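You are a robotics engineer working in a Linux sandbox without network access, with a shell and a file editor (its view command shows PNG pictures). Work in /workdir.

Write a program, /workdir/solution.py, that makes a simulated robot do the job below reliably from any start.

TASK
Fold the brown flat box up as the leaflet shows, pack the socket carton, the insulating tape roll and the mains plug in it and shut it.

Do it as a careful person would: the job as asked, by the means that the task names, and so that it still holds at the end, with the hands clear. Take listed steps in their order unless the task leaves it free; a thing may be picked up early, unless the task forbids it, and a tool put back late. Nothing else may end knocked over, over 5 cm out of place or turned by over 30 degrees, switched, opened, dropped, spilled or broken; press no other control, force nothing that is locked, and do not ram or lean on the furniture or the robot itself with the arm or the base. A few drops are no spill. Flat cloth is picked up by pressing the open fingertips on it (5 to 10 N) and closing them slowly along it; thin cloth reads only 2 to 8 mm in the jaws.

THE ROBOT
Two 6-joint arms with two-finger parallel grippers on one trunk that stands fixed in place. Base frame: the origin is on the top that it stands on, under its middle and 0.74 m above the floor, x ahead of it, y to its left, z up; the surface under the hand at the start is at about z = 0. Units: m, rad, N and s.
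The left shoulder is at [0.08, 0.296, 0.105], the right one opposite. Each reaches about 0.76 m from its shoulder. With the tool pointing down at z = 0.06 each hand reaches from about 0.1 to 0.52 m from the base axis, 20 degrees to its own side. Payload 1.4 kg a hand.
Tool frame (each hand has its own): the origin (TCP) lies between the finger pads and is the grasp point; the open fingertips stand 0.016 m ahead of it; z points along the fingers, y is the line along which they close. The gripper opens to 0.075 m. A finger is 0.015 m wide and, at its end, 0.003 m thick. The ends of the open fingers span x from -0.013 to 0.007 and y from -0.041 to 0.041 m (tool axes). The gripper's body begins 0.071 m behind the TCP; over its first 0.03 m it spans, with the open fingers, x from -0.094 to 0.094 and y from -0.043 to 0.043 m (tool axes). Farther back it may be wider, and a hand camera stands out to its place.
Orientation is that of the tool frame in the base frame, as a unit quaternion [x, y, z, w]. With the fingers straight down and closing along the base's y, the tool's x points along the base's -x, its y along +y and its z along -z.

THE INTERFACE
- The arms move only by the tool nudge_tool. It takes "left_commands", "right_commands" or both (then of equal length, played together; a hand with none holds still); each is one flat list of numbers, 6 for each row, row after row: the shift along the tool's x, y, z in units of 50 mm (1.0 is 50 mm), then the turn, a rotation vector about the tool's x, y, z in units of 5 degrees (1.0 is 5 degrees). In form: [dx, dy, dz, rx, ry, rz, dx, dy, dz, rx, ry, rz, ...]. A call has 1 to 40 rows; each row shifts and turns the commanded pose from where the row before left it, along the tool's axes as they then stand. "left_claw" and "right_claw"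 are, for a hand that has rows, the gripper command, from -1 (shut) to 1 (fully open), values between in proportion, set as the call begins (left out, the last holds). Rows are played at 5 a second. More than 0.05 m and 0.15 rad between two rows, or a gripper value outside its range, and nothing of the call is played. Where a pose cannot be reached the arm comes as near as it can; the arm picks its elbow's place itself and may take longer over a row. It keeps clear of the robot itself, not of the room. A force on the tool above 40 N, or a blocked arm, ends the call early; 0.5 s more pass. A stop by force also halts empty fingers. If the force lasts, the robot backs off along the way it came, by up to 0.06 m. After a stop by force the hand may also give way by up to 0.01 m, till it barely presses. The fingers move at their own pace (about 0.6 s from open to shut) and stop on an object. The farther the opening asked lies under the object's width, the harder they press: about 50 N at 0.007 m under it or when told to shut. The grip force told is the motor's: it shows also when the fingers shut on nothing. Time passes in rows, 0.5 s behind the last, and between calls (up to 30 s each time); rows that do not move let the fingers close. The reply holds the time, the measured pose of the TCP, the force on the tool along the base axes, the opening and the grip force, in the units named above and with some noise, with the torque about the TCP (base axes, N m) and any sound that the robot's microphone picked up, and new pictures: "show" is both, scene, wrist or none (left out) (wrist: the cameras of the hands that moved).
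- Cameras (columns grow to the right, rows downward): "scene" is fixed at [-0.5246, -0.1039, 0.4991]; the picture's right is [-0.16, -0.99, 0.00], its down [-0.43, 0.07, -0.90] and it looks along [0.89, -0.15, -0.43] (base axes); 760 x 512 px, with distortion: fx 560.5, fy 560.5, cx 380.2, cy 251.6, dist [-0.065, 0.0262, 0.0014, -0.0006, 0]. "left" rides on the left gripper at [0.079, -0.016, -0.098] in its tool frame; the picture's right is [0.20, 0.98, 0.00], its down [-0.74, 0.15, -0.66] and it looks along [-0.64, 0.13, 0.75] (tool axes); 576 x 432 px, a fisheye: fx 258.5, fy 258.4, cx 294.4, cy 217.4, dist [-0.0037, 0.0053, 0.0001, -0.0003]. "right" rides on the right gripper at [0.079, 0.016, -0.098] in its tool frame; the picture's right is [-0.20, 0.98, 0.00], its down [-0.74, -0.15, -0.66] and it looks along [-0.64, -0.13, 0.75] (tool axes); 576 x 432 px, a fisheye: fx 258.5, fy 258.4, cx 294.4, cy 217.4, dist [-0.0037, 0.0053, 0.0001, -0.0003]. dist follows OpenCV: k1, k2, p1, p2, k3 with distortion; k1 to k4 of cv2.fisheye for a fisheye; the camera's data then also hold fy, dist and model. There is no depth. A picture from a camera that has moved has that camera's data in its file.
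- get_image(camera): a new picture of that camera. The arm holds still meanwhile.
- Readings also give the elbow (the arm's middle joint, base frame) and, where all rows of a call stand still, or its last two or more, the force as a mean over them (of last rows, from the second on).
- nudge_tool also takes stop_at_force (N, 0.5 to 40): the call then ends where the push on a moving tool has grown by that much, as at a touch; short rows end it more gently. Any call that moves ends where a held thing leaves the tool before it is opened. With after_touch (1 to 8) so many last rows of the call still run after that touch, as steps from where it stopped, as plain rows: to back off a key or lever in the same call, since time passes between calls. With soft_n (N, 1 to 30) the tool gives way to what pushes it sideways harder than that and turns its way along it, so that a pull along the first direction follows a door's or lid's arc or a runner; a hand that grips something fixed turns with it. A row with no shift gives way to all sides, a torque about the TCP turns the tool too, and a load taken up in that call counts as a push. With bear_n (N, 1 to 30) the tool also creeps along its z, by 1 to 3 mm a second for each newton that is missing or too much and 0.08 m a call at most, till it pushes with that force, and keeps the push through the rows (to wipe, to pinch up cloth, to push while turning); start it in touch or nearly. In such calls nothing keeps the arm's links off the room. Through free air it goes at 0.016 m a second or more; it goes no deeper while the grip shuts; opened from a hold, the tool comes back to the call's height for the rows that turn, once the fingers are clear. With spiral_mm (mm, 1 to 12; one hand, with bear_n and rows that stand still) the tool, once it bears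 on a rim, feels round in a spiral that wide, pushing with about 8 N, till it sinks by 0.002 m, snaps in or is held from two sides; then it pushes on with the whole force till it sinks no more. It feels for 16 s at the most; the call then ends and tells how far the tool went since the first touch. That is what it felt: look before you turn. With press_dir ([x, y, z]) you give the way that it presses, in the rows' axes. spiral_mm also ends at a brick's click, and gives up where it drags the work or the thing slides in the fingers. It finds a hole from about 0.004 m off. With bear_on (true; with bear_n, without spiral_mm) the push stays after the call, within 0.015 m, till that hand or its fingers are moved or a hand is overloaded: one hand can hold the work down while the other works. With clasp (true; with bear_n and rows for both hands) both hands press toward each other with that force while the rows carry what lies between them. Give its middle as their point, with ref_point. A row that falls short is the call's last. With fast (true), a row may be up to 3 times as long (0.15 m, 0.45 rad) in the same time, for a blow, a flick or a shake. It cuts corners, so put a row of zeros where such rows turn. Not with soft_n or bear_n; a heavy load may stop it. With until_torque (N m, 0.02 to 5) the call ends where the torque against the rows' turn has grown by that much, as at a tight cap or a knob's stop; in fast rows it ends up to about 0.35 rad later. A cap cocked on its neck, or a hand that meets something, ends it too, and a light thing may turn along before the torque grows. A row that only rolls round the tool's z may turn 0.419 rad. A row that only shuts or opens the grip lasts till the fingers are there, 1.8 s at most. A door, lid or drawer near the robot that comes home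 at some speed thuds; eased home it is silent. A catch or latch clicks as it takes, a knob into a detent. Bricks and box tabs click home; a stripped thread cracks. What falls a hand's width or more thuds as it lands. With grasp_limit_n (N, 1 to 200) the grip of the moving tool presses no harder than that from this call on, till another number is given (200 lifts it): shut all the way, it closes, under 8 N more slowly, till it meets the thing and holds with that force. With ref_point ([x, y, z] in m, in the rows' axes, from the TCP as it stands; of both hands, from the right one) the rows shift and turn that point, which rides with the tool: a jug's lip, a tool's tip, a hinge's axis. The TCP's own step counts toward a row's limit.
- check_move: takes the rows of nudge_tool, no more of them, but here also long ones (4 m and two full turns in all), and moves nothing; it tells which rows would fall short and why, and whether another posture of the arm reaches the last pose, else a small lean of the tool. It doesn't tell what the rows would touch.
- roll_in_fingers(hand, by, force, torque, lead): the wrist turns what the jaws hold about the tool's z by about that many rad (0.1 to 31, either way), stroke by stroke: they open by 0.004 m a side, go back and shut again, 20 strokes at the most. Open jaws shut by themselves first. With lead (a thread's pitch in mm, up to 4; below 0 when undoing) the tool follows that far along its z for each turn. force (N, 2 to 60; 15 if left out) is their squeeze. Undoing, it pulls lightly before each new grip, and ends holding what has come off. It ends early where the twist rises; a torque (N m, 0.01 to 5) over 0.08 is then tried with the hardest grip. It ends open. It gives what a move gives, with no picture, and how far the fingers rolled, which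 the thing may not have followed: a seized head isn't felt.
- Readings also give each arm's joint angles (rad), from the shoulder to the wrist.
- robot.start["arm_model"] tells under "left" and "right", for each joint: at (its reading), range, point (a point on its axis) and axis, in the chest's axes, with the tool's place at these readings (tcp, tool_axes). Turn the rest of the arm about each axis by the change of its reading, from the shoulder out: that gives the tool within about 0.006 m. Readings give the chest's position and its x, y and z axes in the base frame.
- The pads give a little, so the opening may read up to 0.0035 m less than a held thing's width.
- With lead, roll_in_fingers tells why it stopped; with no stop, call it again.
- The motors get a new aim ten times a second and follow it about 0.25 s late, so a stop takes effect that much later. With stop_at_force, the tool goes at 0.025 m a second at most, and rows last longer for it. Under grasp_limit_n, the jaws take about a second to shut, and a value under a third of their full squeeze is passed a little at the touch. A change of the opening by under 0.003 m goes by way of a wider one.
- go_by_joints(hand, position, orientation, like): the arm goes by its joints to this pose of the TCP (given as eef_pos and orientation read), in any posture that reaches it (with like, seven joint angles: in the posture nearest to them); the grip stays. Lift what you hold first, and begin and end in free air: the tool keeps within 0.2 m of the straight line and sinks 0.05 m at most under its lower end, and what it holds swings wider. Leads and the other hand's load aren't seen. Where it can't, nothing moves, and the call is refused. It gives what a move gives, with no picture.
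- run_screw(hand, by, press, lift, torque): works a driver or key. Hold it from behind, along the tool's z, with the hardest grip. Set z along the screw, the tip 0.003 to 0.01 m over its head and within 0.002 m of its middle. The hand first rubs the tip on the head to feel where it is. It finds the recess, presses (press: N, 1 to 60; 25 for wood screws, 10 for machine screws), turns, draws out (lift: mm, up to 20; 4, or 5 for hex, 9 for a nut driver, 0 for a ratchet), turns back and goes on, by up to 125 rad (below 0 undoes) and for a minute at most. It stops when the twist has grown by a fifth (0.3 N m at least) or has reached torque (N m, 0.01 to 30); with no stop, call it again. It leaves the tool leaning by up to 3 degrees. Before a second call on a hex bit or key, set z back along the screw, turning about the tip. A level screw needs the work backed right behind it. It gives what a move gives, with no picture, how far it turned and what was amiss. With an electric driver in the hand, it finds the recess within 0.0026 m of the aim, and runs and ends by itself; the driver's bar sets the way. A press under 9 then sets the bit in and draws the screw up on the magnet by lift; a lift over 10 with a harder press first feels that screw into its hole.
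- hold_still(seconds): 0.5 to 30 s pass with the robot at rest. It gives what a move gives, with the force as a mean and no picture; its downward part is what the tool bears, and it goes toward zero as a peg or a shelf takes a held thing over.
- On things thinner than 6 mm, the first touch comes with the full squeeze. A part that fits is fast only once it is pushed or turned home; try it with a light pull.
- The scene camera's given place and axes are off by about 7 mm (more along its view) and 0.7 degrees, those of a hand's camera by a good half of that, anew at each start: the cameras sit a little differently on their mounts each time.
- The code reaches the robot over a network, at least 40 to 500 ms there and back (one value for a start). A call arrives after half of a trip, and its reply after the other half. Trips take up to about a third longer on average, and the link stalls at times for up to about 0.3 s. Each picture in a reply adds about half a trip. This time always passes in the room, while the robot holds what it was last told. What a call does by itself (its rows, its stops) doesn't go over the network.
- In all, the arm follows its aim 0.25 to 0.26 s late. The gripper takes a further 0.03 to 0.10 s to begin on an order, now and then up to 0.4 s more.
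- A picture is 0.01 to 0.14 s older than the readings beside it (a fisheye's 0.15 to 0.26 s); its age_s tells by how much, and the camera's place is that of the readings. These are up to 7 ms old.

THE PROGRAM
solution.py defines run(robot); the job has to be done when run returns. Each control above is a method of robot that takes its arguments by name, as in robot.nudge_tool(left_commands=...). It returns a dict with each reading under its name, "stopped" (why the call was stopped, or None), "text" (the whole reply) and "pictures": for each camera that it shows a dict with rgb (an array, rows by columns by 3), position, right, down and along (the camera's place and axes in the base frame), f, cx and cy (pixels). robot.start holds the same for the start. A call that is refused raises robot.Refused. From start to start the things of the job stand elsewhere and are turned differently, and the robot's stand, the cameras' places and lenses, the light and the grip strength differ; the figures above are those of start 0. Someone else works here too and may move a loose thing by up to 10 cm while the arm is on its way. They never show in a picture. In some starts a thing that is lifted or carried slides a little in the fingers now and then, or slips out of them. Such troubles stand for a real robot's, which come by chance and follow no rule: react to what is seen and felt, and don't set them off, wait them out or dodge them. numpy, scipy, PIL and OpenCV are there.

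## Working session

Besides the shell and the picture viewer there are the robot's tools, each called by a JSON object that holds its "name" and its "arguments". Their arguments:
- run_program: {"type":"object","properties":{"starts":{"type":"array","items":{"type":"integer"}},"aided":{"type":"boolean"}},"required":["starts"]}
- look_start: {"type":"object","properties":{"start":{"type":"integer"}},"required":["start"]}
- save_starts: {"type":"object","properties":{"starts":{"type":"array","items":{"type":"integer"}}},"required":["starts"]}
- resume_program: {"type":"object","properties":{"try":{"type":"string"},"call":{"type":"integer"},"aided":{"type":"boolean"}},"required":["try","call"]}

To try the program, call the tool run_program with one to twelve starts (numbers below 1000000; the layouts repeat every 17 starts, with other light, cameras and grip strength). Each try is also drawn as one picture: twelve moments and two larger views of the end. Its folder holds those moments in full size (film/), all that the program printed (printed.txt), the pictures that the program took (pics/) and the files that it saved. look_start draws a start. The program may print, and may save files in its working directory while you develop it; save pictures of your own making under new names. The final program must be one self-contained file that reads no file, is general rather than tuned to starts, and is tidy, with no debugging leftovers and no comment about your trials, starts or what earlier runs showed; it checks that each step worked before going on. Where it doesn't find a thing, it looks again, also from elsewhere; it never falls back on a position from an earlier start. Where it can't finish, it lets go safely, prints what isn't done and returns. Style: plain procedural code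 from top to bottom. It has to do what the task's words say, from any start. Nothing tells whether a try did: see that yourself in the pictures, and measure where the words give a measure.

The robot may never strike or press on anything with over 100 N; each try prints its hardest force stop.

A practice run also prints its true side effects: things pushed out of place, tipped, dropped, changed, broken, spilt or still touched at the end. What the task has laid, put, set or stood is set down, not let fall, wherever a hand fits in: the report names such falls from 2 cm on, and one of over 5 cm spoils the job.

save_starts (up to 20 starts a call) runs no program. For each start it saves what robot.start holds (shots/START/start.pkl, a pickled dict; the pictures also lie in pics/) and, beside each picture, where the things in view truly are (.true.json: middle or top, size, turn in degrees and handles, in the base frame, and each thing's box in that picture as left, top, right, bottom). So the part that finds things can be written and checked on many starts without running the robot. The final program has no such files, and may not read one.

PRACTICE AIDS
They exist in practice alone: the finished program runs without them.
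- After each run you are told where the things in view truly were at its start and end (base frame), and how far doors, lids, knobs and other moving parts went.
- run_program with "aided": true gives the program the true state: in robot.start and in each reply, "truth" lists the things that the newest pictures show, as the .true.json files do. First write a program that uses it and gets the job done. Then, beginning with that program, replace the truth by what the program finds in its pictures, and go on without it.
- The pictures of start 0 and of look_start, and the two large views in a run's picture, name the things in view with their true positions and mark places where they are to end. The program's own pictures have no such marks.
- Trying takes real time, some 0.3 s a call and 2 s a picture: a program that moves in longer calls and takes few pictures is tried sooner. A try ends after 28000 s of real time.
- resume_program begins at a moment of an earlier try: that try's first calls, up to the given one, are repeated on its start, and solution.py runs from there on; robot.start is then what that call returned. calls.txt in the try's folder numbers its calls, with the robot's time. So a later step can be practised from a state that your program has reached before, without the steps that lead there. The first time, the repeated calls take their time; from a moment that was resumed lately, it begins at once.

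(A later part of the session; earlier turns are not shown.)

{"name": "resume_program", "arguments": {"try": "062_start7", "call": 217, "aided": true}}

```text
start 7: the program ran to its end; ended at 565 s after 62 calls; force stops 0; side effects: none; picture: runs/066_start7/film.png
truly, at the start (base frame, m): brown flat box middle [0.168, -0.098, 0.002], turned 78.0 degrees; socket carton middle [0.299, -0.312, 0.013], turned 133.0 degrees; brown flat box inside top [0.166, -0.097, 0.003], turned 78.0 degrees; insulating tape roll middle [0.193, 0.096, 0.009], turned -62.0 degrees; mains plug middle [0.187, 0.22, 0.01], turned 124.0 degrees; brown flat box left front ear middle [0.23, -0.227, 0.002], turned to -0.0 degrees (shut 90.0, open 0.0); brown flat box inner wall middle [0.301, -0.125, 0.002], turned to 0.0 degrees (shut 90.0, open 0.0); brown flat box wall top middle [0.276, -0.12, 0.002], turned to 0.0 degrees (shut 90.0, open 0.0); brown flat box front wall middle [0.251, -0.115, 0.002], turned to 0.0 degrees (shut 90.0, open 0.0); brown flat box left side middle [0.145, -0.21, 0.002], turned to -0.0 degrees (shut 90.0, open 0.0); brown flat box right front ear middle [0.276, -0.003, 0.002], turned to 0.0 degrees (shut 90.0, open 0.0); brown flat box right side middle [0.191, 0.014, 0.002], turned to -0.0 degrees (shut 90.0, open 0.0); brown flat box left back ear middle [0.063, -0.193, 0.002], turned to 0.0 degrees (shut 90.0, open 0.0); brown flat box back wall middle [0.085, -0.081, 0.002], turned to -0.0 degrees (shut 90.0, open 0.0); brown flat box right back ear middle [0.109, 0.031, 0.002], turned to 0.0 degrees (shut 90.0, open 0.0); brown flat box left lid wing middle [-0.015, -0.166, 0.002], turned to 0.0 degrees (shut 90.0, open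 0.0)
truly, at the end (base frame, m): brown flat box middle [0.289, -0.129, 0.002], turned 15.0 degrees; socket carton middle [0.212, -0.334, 0.013], turned -139.0 degrees; brown flat box inside top [0.288, -0.127, 0.003], turned 15.0 degrees; insulating tape roll middle [0.301, 0.335, 0.009], turned -43.0 degrees; mains plug middle [0.205, 0.339, 0.01], turned 141.0 degrees; brown flat box inner wall middle [0.307, -0.199, 0.054], turned to 71.4 degrees (shut 90.0, open 0.0); brown flat box left front ear middle [0.24, -0.205, 0.028], turned to 85.2 degrees (shut 90.0, open 0.0); brown flat box left side middle [0.197, -0.153, 0.024], turned to 81.9 degrees (shut 90.0, open 0.0); brown flat box left back ear middle [0.207, -0.091, 0.027], turned to 91.1 degrees (shut 90.0, open 0.0); brown flat box wall top middle [0.312, -0.217, 0.04], turned to 27.1 degrees (shut 90.0, open 0.0); brown flat box lid middle [0.246, 0.029, 0.002], turned to -0.4 degrees (shut 90.0, open 0.0); brown flat box front wall middle [0.308, -0.202, 0.019], turned to 50.4 degrees (shut 90.0, open 0.0); brown flat box back wall middle [0.267, -0.048, 0.002], turned to 0.3 degrees (shut 90.0, open 0.0); brown flat box left lid wing middle [0.146, 0.005, 0.002], turned to 0.2 degrees (shut 90.0, open 0.0); brown flat box lid flap middle [0.227, 0.101, 0.002], turned to 0.1 degrees (shut 90.0, open 0.0); brown flat box right back ear middle [0.341, -0.056, 0.027], turned to 93.1 degrees (shut 90.0, open 0.0)
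truly, parts that move: brown flat box left front ear turns from 90 (shut) to 0 (open) degrees: -0 at the start, -0 to 112.6 on the way, 85.2 at the end; brown flat box inner wall turns from 90 (shut) to 0 (open) degrees: 0 at the start, -1.2 to 125.5 on the way, 71.4 at the end; brown flat box wall top turns from 90 (shut) to 0 (open) degrees: 0 at the start, 0 to 65.6 on the way, 27.1 at the end; brown flat box front wall turns from 90 (shut) to 0 (open) degrees: 0 at the start, -0.2 to 89.4 on the way, 50.4 at the end; brown flat box left side turns from 90 (shut) to 0 (open) degrees: -0 at the start, -0 to 86.4 on the way, 81.9 at the end; brown flat box right front ear turns from 90 (shut) to 0 (open) degrees: 0 at the start, 0 to 105 on the way, 84.5 at the end; brown flat box right side turns from 90 (shut) to 0 (open) degrees: -0 at the start, -0 to 86.4 on the way, 81.5 at the end; brown flat box left back ear turns from 90 (shut) to 0 (open) degrees: 0 at the start, 0 to 91.3 on the way, 91.1 at the end
```

```bash
cd /workdir && ./lg | cut -c1-150
```

```text
== 066_start7
MARK crease_front(0,) 217 t 448.4
221 push l[-9 -82 -0.1] F[-3 6 21] o0.0 r[-11 -148 19.0] F[1 -12 1] o34.4 | Ls=79 Rs=82 Lf=85 Rf=84 Lb=91 Rb=93  
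222 lift r[-12 -122 64.7] F[3 -3 -2] o33.8 | wt=8  
225 push l[-10 -83 -0.1] F[-5 5 20] o0.0 r[-11 -137 26.2] F[-1 1 0] o34.2 | wt=14 iw=3  
226 lift r[-9 -126 51.8] F[2 -4 -4] o34.1 | wt=43 iw=12  
229 under r[-9 -128 25.9] F[3 -5 -3] o34.2 | wt=19 iw=2  
231 pinch r[-6 -128 18.5] F[1 -1 0] o2.1 | wt=32 iw=9  
232 72 l[-10 -83 -0.1] F[-4 4 20] o0.0 r[-6 -115 27.3] F[-1 -5 -1] o2.1 | wt=59 iw=12  
   ~ 235 brown flat box [0.276, -0.037, 0.002] -> [0.281, -0.117, 0.002] 
236 slid r[-6 -122 27.5] F[3 -1 -0] o2.1 | fw=4 wt=43 iw=7  
238 (45, 10) r[-6 -129 21.6] F[3 6 9] o2.1 | fw=-0 iw=11  
239 (48, 30) r[-6 -121 26.2] F[2 4 13] o2.1 | wt=49 iw=28  
240 (50, 52) r[-5 -111 27.1] F[1 4 11] o2.0 | iw=53  
241 (50, 74) r[-6 -103 23.3] F[-2 4 11] o2.0 | wt=39 iw=84  
242 (60, 64) r[-7 -97 23.4] F[-1 -11 1] o2.0 | wt=50 iw=74  
243 (85, 61) r[-8 -90 22.2] F[-0 -10 3] o2.0 | fw=4 wt=64 iw=78  
245 back r[-5 -110 28.9] F[3 1 -0] o2.0 | fw=1 wt=44 iw=52  
   ! 248 [('stopped', 'stopped in row 6 (right hand): the arm was blocked (forearm on the other arm); the commanded pose is now the measured one'), ('
248 43 l[-14 25 9.3] F[-2 2 1] o0.0 r[-6 -89 55.4] F[-0 -1 -0] o2.0 | fw=25 wt=46 iw=54 bw=2 off [ 3. -0. -1.] tilt 3
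251 creased l[-12 27 5.6] F[-1 2 2] o0.0 r[-11 -73 78.4] F[3 4 -0] o24.1 | fw=16 wt=37 iw=42 bw=0 off [1. 6. 0.] 
260 fit [ 292.2 -120.5   15.5] err [ 0.2 -1.8 -0.3] fw=13(16) wt=50(37) iw=34(42)
MARK lock_front(0,) 260 t 529.2
263 22 r[-1 -91 31.7] F[-2 -3 1] o41.9 | Lf=92 Rf=90 fw=31 wt=58 iw=65 off [ 4. -6.  0.] 
264 55 r[-1 -76 41.3] F[7 -8 -1] o38.3 | Lf=99 Rf=92 fw=49 wt=52 iw=63 off [ 4. -6.  0.] 
265 70 r[-0 -66 43.2] F[4 -6 2] o38.4 | Ls=82 Lf=113 Rf=105 fw=64 wt=50 off [ 4. -6.  0.] 
266 86 r[-0 -49 41.7] F[-5 -4 1] o38.3 | Lf=93 Rf=93 fw=89 wt=46 iw=56 off [ 4. -6.  0.] 
267 83 r[-2 -52 22.1] F[-1 -2 3] o35.2 | Ls=86 Rs=86 Lf=89 Rf=89 fw=87 wt=60 iw=76 off [ 4. -6.  0.] 
268 down r[-5 -54 2.7] F[5 2 3] o37.7 | wt=58 iw=84 off [ 4. -6.  0.] 
269 roll r[-5 -55 2.6] F[2 0 -2] o31.2 | fw=89 wt=16 iw=123 off [ 5. -8. -1.] 
270 roll r[-5 -57 2.6] F[1 1 -2] o31.0 |  off [ 6. -9. -1.] 
271 roll r[-5 -59 2.5] F[3 2 -2] o30.9 | wt=14 iw=125 off [  6. -11.  -1.] 
272 roll r[-5 -59 2.5] F[3 3 -1] o31.0 |  off [  6. -11.  -1.] 
279 fit [ 298.4 -133.4   15. ] err [-0.5 -1.7  0.2] fw=51(50) wt=56(27) iw=42(71)
MARK lock_front(1,) 279 t 564.1
```

```bash
cd /workdir && ls && wc -l src/*.py && cat fin mk lg sec && cat src/10_geometry.py src/20_arms.py
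```

```text
__pycache__
dev
fin
lg
mk
pics
runs
sec
shots
solution.py
src
start0
v
   94 src/10_geometry.py
  195 src/20_arms.py
   98 src/30_cameras.py
  185 src/40_blank.py
   55 src/50_model.py
  109 src/55_fit.py
   88 src/60_items.py
  169 src/65_carry.py
  288 src/70_tray.py
   87 src/75_lid.py
  123 src/80_pack.py
   71 src/85_job.py
 1562 total
#!/usr/bin/env python3
# build the clean solution.py
import glob,re
s=''.join(open(f).read().strip('\n')+'\n\n\n' for f in sorted(glob.glob('/workdir/src/[1-8]*.py')))
s=''.join(l for l in s.splitlines(True) if not re.match(r'\s*(DEBUG|CHECK|ANG|FIT|ITEM|MARK|SNAP)\(',l))
s=s.replace(' as refusal:',':')
s=re.sub(r'\n{4,}','\n\n\n',s).rstrip('\n')+'\n'
assert not re.search(r'\b(DEBUG|CHECK|ANG|FIT|ITEM|MARK|SNAP|TRUE_PLACE|TRUTH)\b',s)
compile(s,'solution.py','exec');open('/workdir/solution.py','w').write(s);print(len(s.splitlines()),'lines')
#!/bin/bash
# usage: ./mk exp_file [mark.pkl]
cd /workdir
cat src/[1-8]*.py dev/dbg.py > solution.py
[ -n "$2" ] && echo "BLOB = '$(base64 -w0 $2)'" >> solution.py
cat $1 >> solution.py
python3 -m py_compile solution.py
#!/bin/bash
n=${1:-$(ls /workdir/runs | tail -1 | cut -c1-3)}
for d in /workdir/runs/${n}*; do echo "== $(basename $d)"; cat $d/log.txt; done
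#!/bin/bash
# sec RUNDIR 'step regex' : log lines of that step
awk -v p="$2" '/^MARK [a-z_]*\(/{on=($0~p)} on' /workdir/runs/$1/log.txt | cut -c1-${3:-170}
"""Fold a flat mailer box, pack three things in it and shut it.

Lengths are in millimetres and angles in degrees, except joint angles (radians).
A pose is a 4 x 4 matrix. The pose of a hand has its origin between the fingertips.
"""
from contextlib import suppress
from itertools import product

import cv2
import numpy as np
from numpy.linalg import inv, norm
from scipy.optimize import least_squares
from scipy.spatial.transform import Rotation

X, Y, Z = np.eye(3)


class GiveUp(Exception):
    """A step could not be done."""


# ---------------------------------------------------------------- geometry

def cos(deg):
    return np.cos(np.radians(deg))


def sin(deg):
    return np.sin(np.radians(deg))


def wrap(deg):
    return (deg + 180) % 360 - 180


def heading(v):
    return np.degrees(np.arctan2(v[1], v[0]))


def unit(v):
    v = np.asarray(v, float)
    return v / (norm(v, axis=-1, keepdims=True) + 1e-12)


def shift(v):
    pose = np.eye(4)
    pose[:3, 3] = v
    return pose


def turn(axis, deg, about=(0, 0, 0)):
    x, y, z = axis
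    cross = np.array([[0, -z, y], [z, 0, -x], [-y, x, 0]])
    pose = np.eye(4)
    pose[:3, :3] += sin(deg) * cross + (1 - cos(deg)) * cross @ cross
    pose[:3, 3] = about - pose[:3, :3] @ about
    return pose


def on_table(x, y, yaw):
    return shift([x, y, 0]) @ turn(Z, yaw)


def apply(pose, points):
    return np.asarray(points, float) @ pose[:3, :3].T + pose[:3, 3]


def from_vector(v):
    """The pose of a shift and a rotation vector."""
    return shift(v[:3]) @ turn(unit(v[3:]), norm(v[3:]))


def to_vector(pose):
    return np.r_[pose[:3, 3], np.degrees(Rotation.from_matrix(pose[:3, :3]).as_rotvec())]


def leaning(toward, deg):
    """The direction of fingers that point down and, by so many degrees, toward somewhere."""
    return sin(deg) * unit(toward) - cos(deg) * Z


def at_height(pose, z):
    return shift((z - pose[2, 3]) * Z) @ pose


def aim(point, along, camera_side):
    """The pose at a point with z along the fingers and x toward the hand camera's side."""
    z = unit(along)
    y = unit(np.cross(z, camera_side))
    pose = shift(point)
    pose[:3, :3] = np.c_[np.cross(y, z), y, z]
    return pose


# ---------------------------------------------------------------- the arms

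HANDS = ("left", "right")
SIGN = {"left": 1, "right": -1}
OTHER = {"left": "right", "right": "left"}
SHOULDER = {hand: np.array([60.0, 300 * SIGN[hand], 105]) for hand in HANDS}
UPPER_ARM, FOREARM, WRIST, HAND_LENGTH, CRANK, TIP = 264, 252.2, 74, 182.3, 44, 16
ELBOW_KINK = 0.2401
JOINT_LOW = np.array([-2.583, -1.535, 0.035, -1.535, 0.035, -2.059])
JOINT_HIGH = np.array([2.583, 2.059, 3.054, 1.535, 3.106, 2.059])
JOINT_STIFFNESS = np.array([80e3, 80e3, 80e3, 40e3, 10e3, 10e3])
OPEN = 75

state = {}


def forward(hand, q):
    """The hand's pose at these joint angles, and a point on and the axis of each joint."""
    m = -SIGN[hand]
    a = np.degrees(q)
    base = shift(SHOULDER[hand]) @ turn(Z, m * a[0])
    shoulder = base @ shift(20 * X) @ turn(Y, a[1])
    elbow = shoulder @ shift(UPPER_ARM * Z) @ turn(Y, np.degrees(q[2] - ELBOW_KINK))
    wrist = elbow @ shift(FOREARM * Z) @ turn(Y, np.degrees(q[3] + ELBOW_KINK))
    palm = wrist @ shift(WRIST * Z) @ turn(X, m * (a[4] - 90)) @ turn(Z, m * a[5])
    points = np.array([link[:3, 3] for link in (base, shoulder, elbow, wrist, palm, palm)])
    axes = np.array([m * Z, base[:3, 1], base[:3, 1], base[:3, 1], m * wrist[:3, 0], m * palm[:3, 2]])
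    return palm @ shift([CRANK, 0, HAND_LENGTH]), points, axes


def inverse(hand, pose):
    """The joint angles for a pose, and how far they keep from their limits."""
    m = -SIGN[hand]
    palm = apply(pose, [-CRANK, 0, -HAND_LENGTH]) - SHOULDER[hand]
    local = turn(Z, -heading(palm)) @ pose
    pitch = np.arctan2(local[0, 2], local[2, 2]) % (2 * np.pi)
    side = -np.arcsin(np.clip(local[1, 2], -1, 1))
    roll = np.arctan2(local[1, 0], local[1, 1])
    out, up = norm(palm[:2]) - 20 - WRIST * np.sin(pitch), palm[2] - WRIST * np.cos(pitch)
    stretch = (out**2 + up**2 - UPPER_ARM**2 - FOREARM**2) / (2 * UPPER_ARM * FOREARM)
    bend = np.arccos(np.clip(stretch, -1, 1))
    lift = np.arctan2(out, up) - np.arctan2(FOREARM * np.sin(bend), UPPER_ARM + FOREARM * np.cos(bend))
    q = np.array([m * np.radians(heading(palm)), lift, bend + ELBOW_KINK,
                  pitch - lift - bend - ELBOW_KINK, np.pi / 2 + m * side, m * roll])
    return q, min(np.min(q - JOINT_LOW), np.min(JOINT_HIGH - q), 0.97 - stretch)


def ask(control, **arguments):
    """Use one of the robot's controls; keep its readings and count the clicks that it heard."""
    reply = getattr(state["robot"], control)(**arguments)
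    state["reply"] = {**state["reply"], **reply}
    state["clicks"] += str(reply.get("heard")).count("click")
    return reply


def read_pose(hand):
    pose = shift(1000 * np.array(state["reply"][hand + "_eef_pos"]))
    pose[:3, :3] = Rotation.from_quat(state["reply"][hand + "_orientation"]).as_matrix()
    return pose @ shift(TIP * Z)


def read_opening(hand):
    return 1000 * state["reply"][hand + "_opening"]


def base_error(hand, errors):
    return shift(SHOULDER[hand]) @ from_vector(errors[hand]["base"]) @ shift(-SHOULDER[hand])


def calibrated(hand, q, errors):
    """Where the hand truly is when the motors read these joint angles."""
    return base_error(hand, errors) @ forward(hand, q + errors[hand]["joints"])[0]


def command_for(hand, pose):
    """What the motors must be told for the hand to be truly at this pose."""
    q = inverse(hand, inv(base_error(hand, state["errors"])) @ pose)[0]
    return forward(hand, q - state["errors"][hand]["joints"])[0]


def true_pose(hand):
    return calibrated(hand, inverse(hand, read_pose(hand))[0], state["errors"])


def goal_pose(hand):
    return calibrated(hand, inverse(hand, state["command"][hand])[0], state["errors"])


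def pressing(hand, pose, force):
    """The pose to command so that the soft arm, stopped at this pose, pushes with this force."""
    q = inverse(hand, pose)[0]
    _, points, axes = forward(hand, q)
    return forward(hand, q + np.cross(axes, pose[:3, 3] - points) @ force / JOINT_STIFFNESS)[0]


def play(paths, jaws=None):
    """Send true poses, one for each row; tell whether all of them were played."""
    for first in range(0, max(map(len, paths.values())), 40):
        order, commands = {}, dict(state["command"])
        for hand, path in paths.items():
            rows = []
            for pose in path[first:first + 40]:
                command = command_for(hand, pose)
                step = shift(TIP * Z) @ inv(commands[hand]) @ command @ shift(-TIP * Z)
                rows += (to_vector(step) / [50, 50, 50, 5, 5, 5]).tolist()
                commands[hand] = command
            order[hand + "_commands"] = rows
            if jaws and hand in jaws and first == 0:
                order[hand + "_claw"] = float(2 * jaws[hand] / OPEN - 1)
        reply = ask("nudge_tool", **order)
        state["command"] = commands
        halted = [hand for hand in HANDS if reply["stopped"] or any(hand + " hand out of" in key for key in reply)]
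        for hand in halted:
            state["command"][hand] = read_pose(hand)
            state["adrift"].add(hand)
        if halted:
            return False
    return True


def straight(hand, start, end, part):
    return start @ from_vector(part * to_vector(inv(start) @ end))


def swung(hand, start, end, part):
    """Between two poses by the joints, with the height changing evenly."""
    pose = forward(hand, (1 - part) * inverse(hand, start)[0] + part * inverse(hand, end)[0])[0]
    return at_height(pose, (1 - part) * start[2, 3] + part * end[2, 3])


def move(goals, speed=100, jaws=None, between=straight):
    """Take each hand through its list of poses, at about this speed in mm/s."""
    paths = {hand: [goal_pose(hand)] for hand in goals}
    for k in range(max(map(len, goals.values()))):
        legs = {hand: (paths[hand][-1], poses[min(k, len(poses) - 1)]) for hand, poses in goals.items()}
        rows = 1
        for hand, leg in legs.items():
            marks = [between(hand, *leg, part) for part in np.linspace(0, 1, 5)]
            steps = 4 * np.array([to_vector(inv(a) @ b) for a, b in zip(marks, marks[1:])])
            rows = max(rows, norm(steps[:, :3], axis=1).max() * 5 / speed, norm(steps[:, 3:], axis=1).max() / 7)
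        rows = int(np.ceil(rows))
        for hand, leg in legs.items():
            paths[hand] += [between(hand, *leg, (i + 1) / rows) for i in range(rows)]
    return play({hand: path[1:] for hand, path in paths.items()}, jaws)


def travel(goals, jaws=None):
    """Take hands through free air. After a stop, tie the command to a known pose again."""
    move(goals, 190, jaws, swung)
    for hand in sorted(state["adrift"] & set(goals)):
        command = command_for(hand, goals[hand][-1])
        try:
            reply = ask("go_by_joints", hand=hand, position=(apply(command, -TIP * Z) / 1000).tolist(),
                        orientation=Rotation.from_matrix(command[:3, :3]).as_quat().tolist(),
                        like=np.insert(inverse(hand, command)[0], 2, 0).tolist())
        except state["robot"].Refused as refusal:
            DEBUG("   refused", refusal)
            continue
        state["command"][hand] = read_pose(hand) if reply["stopped"] else command
        if not reply["stopped"]:
            state["adrift"].remove(hand)
        wait(0.6)
    return not state["adrift"] & set(goals)


def catch_up(goals):
    """Add to the command what the soft arms still lag behind these poses along the table."""
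    for _ in range(2):
        lags = {hand: (pose - true_pose(hand))[:3, 3] * (1, 1, 0) for hand, pose in goals.items()}
        if 3 < max(map(norm, lags.values())) < 40:
            move({hand: [shift(lag) @ goal_pose(hand)] * 2 for hand, lag in lags.items()}, 60)


def rise(*hands, height=70):
    """Take the push off, then lift the hands straight up."""
    move({hand: [true_pose(hand), at_height(true_pose(hand), max(height, true_pose(hand)[2, 3]))] for hand in hands})


def set_jaws(hand, opening):
    play({hand: [goal_pose(hand)] * 4}, {hand: opening})
    return read_opening(hand)


def wait(seconds):
    ask("hold_still", seconds=seconds)


def reachable(hand, pose):
    """Whether the joints allow the pose and the arm keeps clear of its own base and the pole."""
    corners = apply(pose, [[0, 0, 0], [95, 0, -120], [-90, 0, -80], [-CRANK, 0, -HAND_LENGTH]])[:, :2]
    arm = np.linspace(SHOULDER[hand][:2], corners[-1], 12)
    clear = min(norm(corners - arm[0], axis=1).min(), norm(corners, axis=1).min(), norm(arm, axis=1).min() + 20) > 100
    return clear and inverse(hand, pose)[1] > 0.03 and inverse(hand, command_for(hand, pose))[1] > 0.03
```

```bash
cd /workdir && cat src/70_tray.py
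```

```text
# ---------------------------------------------------------------- sides and ears
# The box lies with its lid toward the robot, so each end of it faces one arm.

FRONT_PLACE = (280, -38, 0)
HAND_AT = {1: "left", -1: "right"}
EARS = {(1, -1): "right front ear", (1, 1): "right back ear", (-1, -1): "left front ear", (-1, 1): "left back ear"}


def hold_down(hand, point, along, camera_side, force):
    point = np.array(point, float)
    travel({hand: [at_box(hand, point + 70 * Z, along, camera_side)]}, {hand: 0})
    move({hand: [at_box(hand, point + 2 * Z, along, camera_side),
                 at_box(hand, point, along, camera_side, force=-force * Z)]}, 60)


def at_side(end, angle, out, above, force=(0, 0, 0), push=0):
    """The lower fingertip so far out from a side's crease and above its underside."""
    name = END[end] + "side"
    panel = panel_poses({name: angle})[name]
    along = leaning(-end * X, np.interp(angle, [60, 140], [68, 45]))
    return at_box(HAND_AT[end], apply(panel, [end * (91.5 + out), 0, above]), along, Y, 34,
                  force=np.multiply(force, (-end, 1, 1)) + push * panel[:3, 2])


def fold_side(end, attempt):
    """Push on a flat side's edge and lift it by friction; then get under it and bend it well past upright."""
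    hand, name, push = HAND_AT[end], END[end] + "side", 15 + 2 * attempt
    travel({hand: [at_side(end, 0, 60, 70)]}, {hand: 34})
    hold_down(OTHER[hand], [-15 * end, 0, 4], leaning(end * X, 25), Y, push + 7)
    move({hand: [at_side(end, 0, 56, 6)]})
    if state["box"][name] < 15 or attempt % 2:
        move({hand: [at_side(end, 0, 52, 2.7, (0, 0, -2.5)), at_side(end, 0, 45.5, 2.7, (2, 0, -2)),
                     at_side(end, 0, 45.5, 2.7, (push, 0, -2))]}, 40)
        ANG("push", hand)
        move({hand: [at_side(end, angle, 45.5, 2, force) for angle, force in
                     ((10, (push, 0, 2)), (25, (0.9 * push, 0, 2)), (45, (6, 0, 0)), (60, (3, 0, 0)))]}, 60)
        ANG("lift", hand)
        move({hand: [at_side(end, 45, 45.5, 2), at_side(end, 30, 58, 2), at_side(end, 0, 52, 6)]}, 60)
    move({hand: [at_side(end, 0, 36, 5)] + [at_side(end, angle, 35, -1.5, push=force) for angle, force in
                                            ((30, 0), (60, 3), (90, 3), (115, 4), (144, 7))]}, 60)
    ANG("top", hand)
    wait(25)
    move({hand: [at_side(end, angle, 35, -2) for angle in np.linspace(140, 55, 6)]}, 60)
    rise(*HANDS)
    state["box"][name] = 84
    look({name: 90})
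    return state["box"][name] > 68


def at_ear(end, way, angle, behind, push=0):
    """The fingertips behind an ear; way is -1 for the front ear and 1 for the back ear."""
    panel = panel_poses({EARS[end, way]: angle, END[end] + "side": 90})[EARS[end, way]]
    along = [-end * np.interp(angle, [20, 90, 145], [0.65 - 0.2 * way, 0.45, 0.25]), -way * angle / 400, -1]
    camera_side = [end, -np.interp(angle, [60, 140], [1, 0]) * (way > 0), 0]
    return at_box(HAND_AT[end], apply(panel, [end * 100, way * 100, -behind]), along, camera_side,
                  force=push * panel[:3, 2])


def fold_ear(end, way):
    """Sweep an ear round well past the right angle to which it springs back."""
    hand, start = HAND_AT[end], at_ear(end, way, 0, 20)
    travel({hand: [shift(65 * Z) @ start]}, {hand: 0})
    hold_down(OTHER[hand], [-30 * end, -92 * way, 4], leaning(end * X, 30), -end * X, 18)
    move({hand: [start] + [at_ear(end, way, angle, 6, 3) for angle in (25, 50, 75, 100, 120, 144)]}, 70)
    wait(8)
    ANG("ear", *HANDS)
    way_back = [at_ear(end, way, angle, 8) for angle in (120, 95, 75)]
    move({hand: way_back + [shift(65 * Z) @ way_back[-1], shift(65 * Z) @ start]})
    rise(OTHER[hand])
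    state["box"][EARS[end, way]] = 86


def fold_ears(attempt):
    for ear, name in EARS.items():
        if state["box"][name] < 70:
            fold_ear(*ear)
    look({**dict.fromkeys(EARS.values(), 90), "left side": 12, "right side": 12})
    return all(state["box"][name] >= 70 for name in EARS.values())


def slide_box(hand, grip, goal):
    """Slide the box to a place with a hand that holds it; grip is the hand's pose in the box frame."""
    change = change_of_place(box_place(), np.array(goal))
    path = [on_table(*box_place() + part * change) @ shift(Z) @ grip for part in np.linspace(0, 1, 7)]
    move({hand: path}, 70)
    catch_up({hand: path[-1]})
    frame = true_pose(hand) @ inv(grip)
    state["box"].update(x=frame[0, 3], y=frame[1, 3], yaw=heading(frame[:3, 0]))


def box_is_at(place):
    return np.all(np.abs(change_of_place(box_place(), np.array(place))) < (15, 20, 7))


def turn_box(attempt):
    """Take the box by an upright side and slide it round till its front faces the right arm."""
    grip = aim([93, -5, 20], leaning(-Y, 25), Y)
    travel({"left": [box_frame() @ shift(55 * Z) @ grip], "right": [rest_pose("right")]}, {"left": 34})
    move({"left": [box_frame() @ grip]})
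    if set_jaws("left", 0) > 0.9:
        slide_box("left", grip, FRONT_PLACE)
    ANG("slid", "left")
    set_jaws("left", 34)
    rise("left", height=80)
    look()
    return box_is_at(FRONT_PLACE)


# ---------------------------------------------------------------- the front wall
# From here on the front wall faces the right arm and the lid the left arm.

FRONT = ("front wall", "wall top", "inner wall")
ROLL_PLACE = (290, -125, 16)


def hook():
    return state["box"]["wall top"] + state["box"]["inner wall"]


def at_edge(bend, out, above, force=(0, 0, 0), opening=34):
    """The lower right fingertip so far out from the wall top's crease and above the card's underside."""
    point = apply(panel_poses({"wall top": bend})["inner wall"], [-8, -106.5 - out, above])
    return at_box("right", point, leaning(Y, 68), -X, opening, -Y, force)


def at_inner(angles, force=(0, 0, 0), back=0):
    """The right hand pinching the inner wall from its free edge."""
    panel = box_frame() @ panel_poses(dict(zip(FRONT, angles)))["inner wall"]
    return pressing("right", panel @ aim([-6, -133 - back, 1.5], Y + 0.2 * X, -X), box_frame()[:3, :3] @ force)


def at_floor(y, z, force=0, lean=42, pull=0):
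    return at_box("left", [-12, y, z], leaning(-Y, lean), -X, force=(0, pull, -force))


def hold_floor(y, force=22, lean=42):
    move({"left": [at_floor(y, 65, 0, lean), at_floor(y, 6, 0, lean), at_floor(y, 4, force, lean)]})


def get_under_edge(push):
    """Lift the flat inner wall's edge by friction, so that it stays a little up, and slip a finger under it."""
    for _ in range(2):
        move({"right": [at_edge(0, 60, 6)]})
        move({"right": [at_edge(0, 56, 2.7, (0, 0, -2.5)), at_edge(0, 49.5, 2.7, (0, 2, -2)),
                        at_edge(0, 49.5, 2.7, (0, push - 1, -2))]}, 40)
        ANG("push", *HANDS)
        if (inv(at_edge(0, 49.5, 2.7)) @ true_pose("right"))[2, 3] > 12:
            break
        move({"right": [at_edge(bend, 49.5, 2, force) for bend, force in
                        ((9, (0, push, 2)), (26, (0, push, 2.5)), (50, (0, 10, 0)))]}, 60)
        ANG("lift", "right")
        move({"right": [at_edge(24, 49.5, 2), at_edge(12, 62, 2)]}, 60)
    else:
        move({"right": [at_edge(0, 59, 4), at_edge(0, 45, 2.5), at_edge(0, 30, 3.5)]}, 60)
    move({"right": [at_edge(25, 28, -2)]}, 60)
    ANG("under", "right")


def bend_hook():
    """Bend the three creases one after the other; the side toward which the hand pulls decides which one gives."""
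    move({"right": [at_inner((0, 48, 12), (0, 4, 1)), at_inner((0, 60, 12), (0, 4, -1))]}, 60)
    ANG("72", *HANDS)
    move({"right": [at_inner((0, 48, 8))]})
    rise("left")
    slide_box("right", inv(box_frame()) @ at_inner((0, 48, 8)), ROLL_PLACE)
    ANG("slid", "right")
    hold_floor(160)
    for bends, push, down in (((45, 10), -8, 13), ((48, 30), -8, 13), ((50, 52), -8, 12), ((50, 74), -8, 12),
                              ((60, 64), 9, 6), ((85, 61), 9, 6)):
        move({"right": [at_inner((0, *bends), (0, push, -down))] * 2, "left": [at_floor(160, 4, 22, pull=-0.6 * push)]}, 60)
        ANG(str(bends), "right")
    wait(8)
    move({"right": [at_inner((0, 55, 42))]}, 60)
    ANG("back", "right")
    rise("left")
    hold_floor(30, 26, 46)
    move({"right": [at_inner((wall, 50, 38), (0, 3 * sin(wall), 3 * cos(wall))) for wall in (20, 43)]}, 60)
    ANG("43", *HANDS)
    move({"right": [at_inner((22, 52, 42))]}, 60)
    state["box"].update(zip(FRONT, (18, 50, 42)))


def crease_front(attempt):
    """Pinch the inner wall and bend it over, so that the front wall stays a little up, with a hook at its top."""
    travel({"right": [at_edge(0, 62, 70)], "left": [at_floor(-82, 75, 0, 52)]}, {"right": 34, "left": 0})
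    hold_floor(-82, 22 + attempt, 52)
    start = (0, max(hook() - 8, 34), 8)
    if hook() < 28:
        get_under_edge(15 + attempt)
    else:
        move({"right": [at_inner(start, back=40)]})
    move({"right": [at_inner(start)] * 3}, 60, {"right": 24})
    if set_jaws("right", 0) > 0.9:
        ANG("pinch", "right")
        bend_hook()
    set_jaws("right", 24)
    move({"right": [true_pose("right") @ shift(-45 * Z)]})
    ANG("creased", *HANDS)
    rise(*HANDS, height=100)
    look(dict.fromkeys(FRONT, 50))
    return hook() > 62


def at_wall(out, opening, down=0, angle=90, lean=0, inward=0):
    """The right hand astride the front wall, its outer fingertip at the wall's outside so far from the crease."""
    point = apply(panel_poses({"front wall": angle})["front wall"], [0, -60 - out, 0])
    return at_box("right", point, leaning(Y, lean), -X, max(opening, 10), -Y, (0, inward, -down))


def holds_wall():
    return 6 < read_opening("right") < 11


def roll_front():
    """Carry the front wall up between the fingers, wedge the inner wall down over the ears and squeeze it home."""
    move({"right": [at_wall(75, 42, 0, 8, 48), at_wall(50, 42, 0, 10, 48), at_wall(42, 42, 0, 22, 48)]}, 60)
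    ANG("22", "right")
    move({"right": [at_wall(41, 38, 1, angle, lean, 2) for angle, lean in ((38, 48), (55, 40))]}, 60, {"right": 38})
    ANG("55", "right")
    move({"right": [at_wall(41, 38, 3, 70, 28, 3)]}, 60)
    ANG("70", "right")
    move({"right": [at_wall(39, 38, 5, 86, 14, 4)]}, 60)
    ANG("86", "right")
    move({"right": [at_wall(34, 35, 9, 82, 10, 0), at_wall(26, 35, 9, 83, 3, 0)]}, 40, {"right": 35})
    ANG("83", "right")
    if true_pose("right")[2, 3] > 42:
        return False
    for opening, force in ((35, 10), (34, 16), (30, 16), (22, 8), (34, 18)):
        if true_pose("right")[2, 3] > 12:
            move({"right": [at_wall(10, opening, force)] * 3}, 40, {"right": opening})
            ANG("down", "right")
    for opening in (26, 18, 0, 0):
        move({"right": [at_wall(7, opening)] * 4}, 40, {"right": opening})
        ANG("roll", "right")
    if not holds_wall() or true_pose("right")[2, 3] > 13:
        return False
    MARK("squeezed")
    for opening, force in ((8, 24), (7, 30)):
        if state["clicks"] < 2:
            set_jaws("right", 13)
            move({"right": [at_wall(24, 13)]}, 60)
            ANG("up", "right")
            set_jaws("right", opening)
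            ANG("soft %.0f" % state["reply"]["right_grasp_force"], "right")
            move({"right": [at_wall(24, 0, force), at_wall(16, 0, force)]}, 40)
            ANG("milk", "right")
            move({"right": [at_wall(true_pose("right")[2, 3], 0, 6)]}, 60)
    set_jaws("right", 13)
    set_jaws("right", 24)
    ANG("open", "right")
    rise("right", height=62)
    return set_jaws("right", 0) < 1


def press_tabs():
    """Press on the inner edge of the wall's top till both tabs have clicked into the floor."""
    travel({"left": [at_floor(30, 100), at_floor(110, 100)]})
    for x, y in ((0, -53), (40, -50), (-40, -50), (0, -56)):
        if state["clicks"] >= 2:
            return
        above = at_box("right", [x, y, 62], -Z, -Y)
        move({"right": [above]})
        catch_up({"right": above})
        top = at_height(goal_pose("right"), 49)
        move({"right": [pressing("right", top, force) for force in ((0, 0, 0), (0, 1, -6))]}, 40)
        if true_pose("right")[2, 3] > 42:
            move({"right": [pressing("right", top, (0, 3, -force)) for force in (15, 24, 24)]}, 40)
        ANG("press", "right")
        rise("right", height=62)


def lock_front(attempt):
    """Roll the front wall over the ears and press it home. Two clicks tell that its tabs are in."""
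    state["clicks"] = 0
    travel({"right": [at_box("right", [0, -160, z], leaning(X + Y, 25), -X) for z in (120, 50)], "left": [at_floor(32, 100)]},
           {"right": 42, "left": 0})
    hold_floor(32)
    if state["box"]["front wall"] > 78 or roll_front():
        press_tabs()
    locked = state["clicks"] >= 2
    move({"right": [true_pose("right")] * 4}, jaws={"right": 0 if locked else 60})
    rise("right", height=105)
    rise("left", height=100)
    state["box"].update(zip(FRONT, (90, 84, 95) if locked else (60, 70, 50)))
    look(None if locked else dict.fromkeys(FRONT, 60))
    return locked
```

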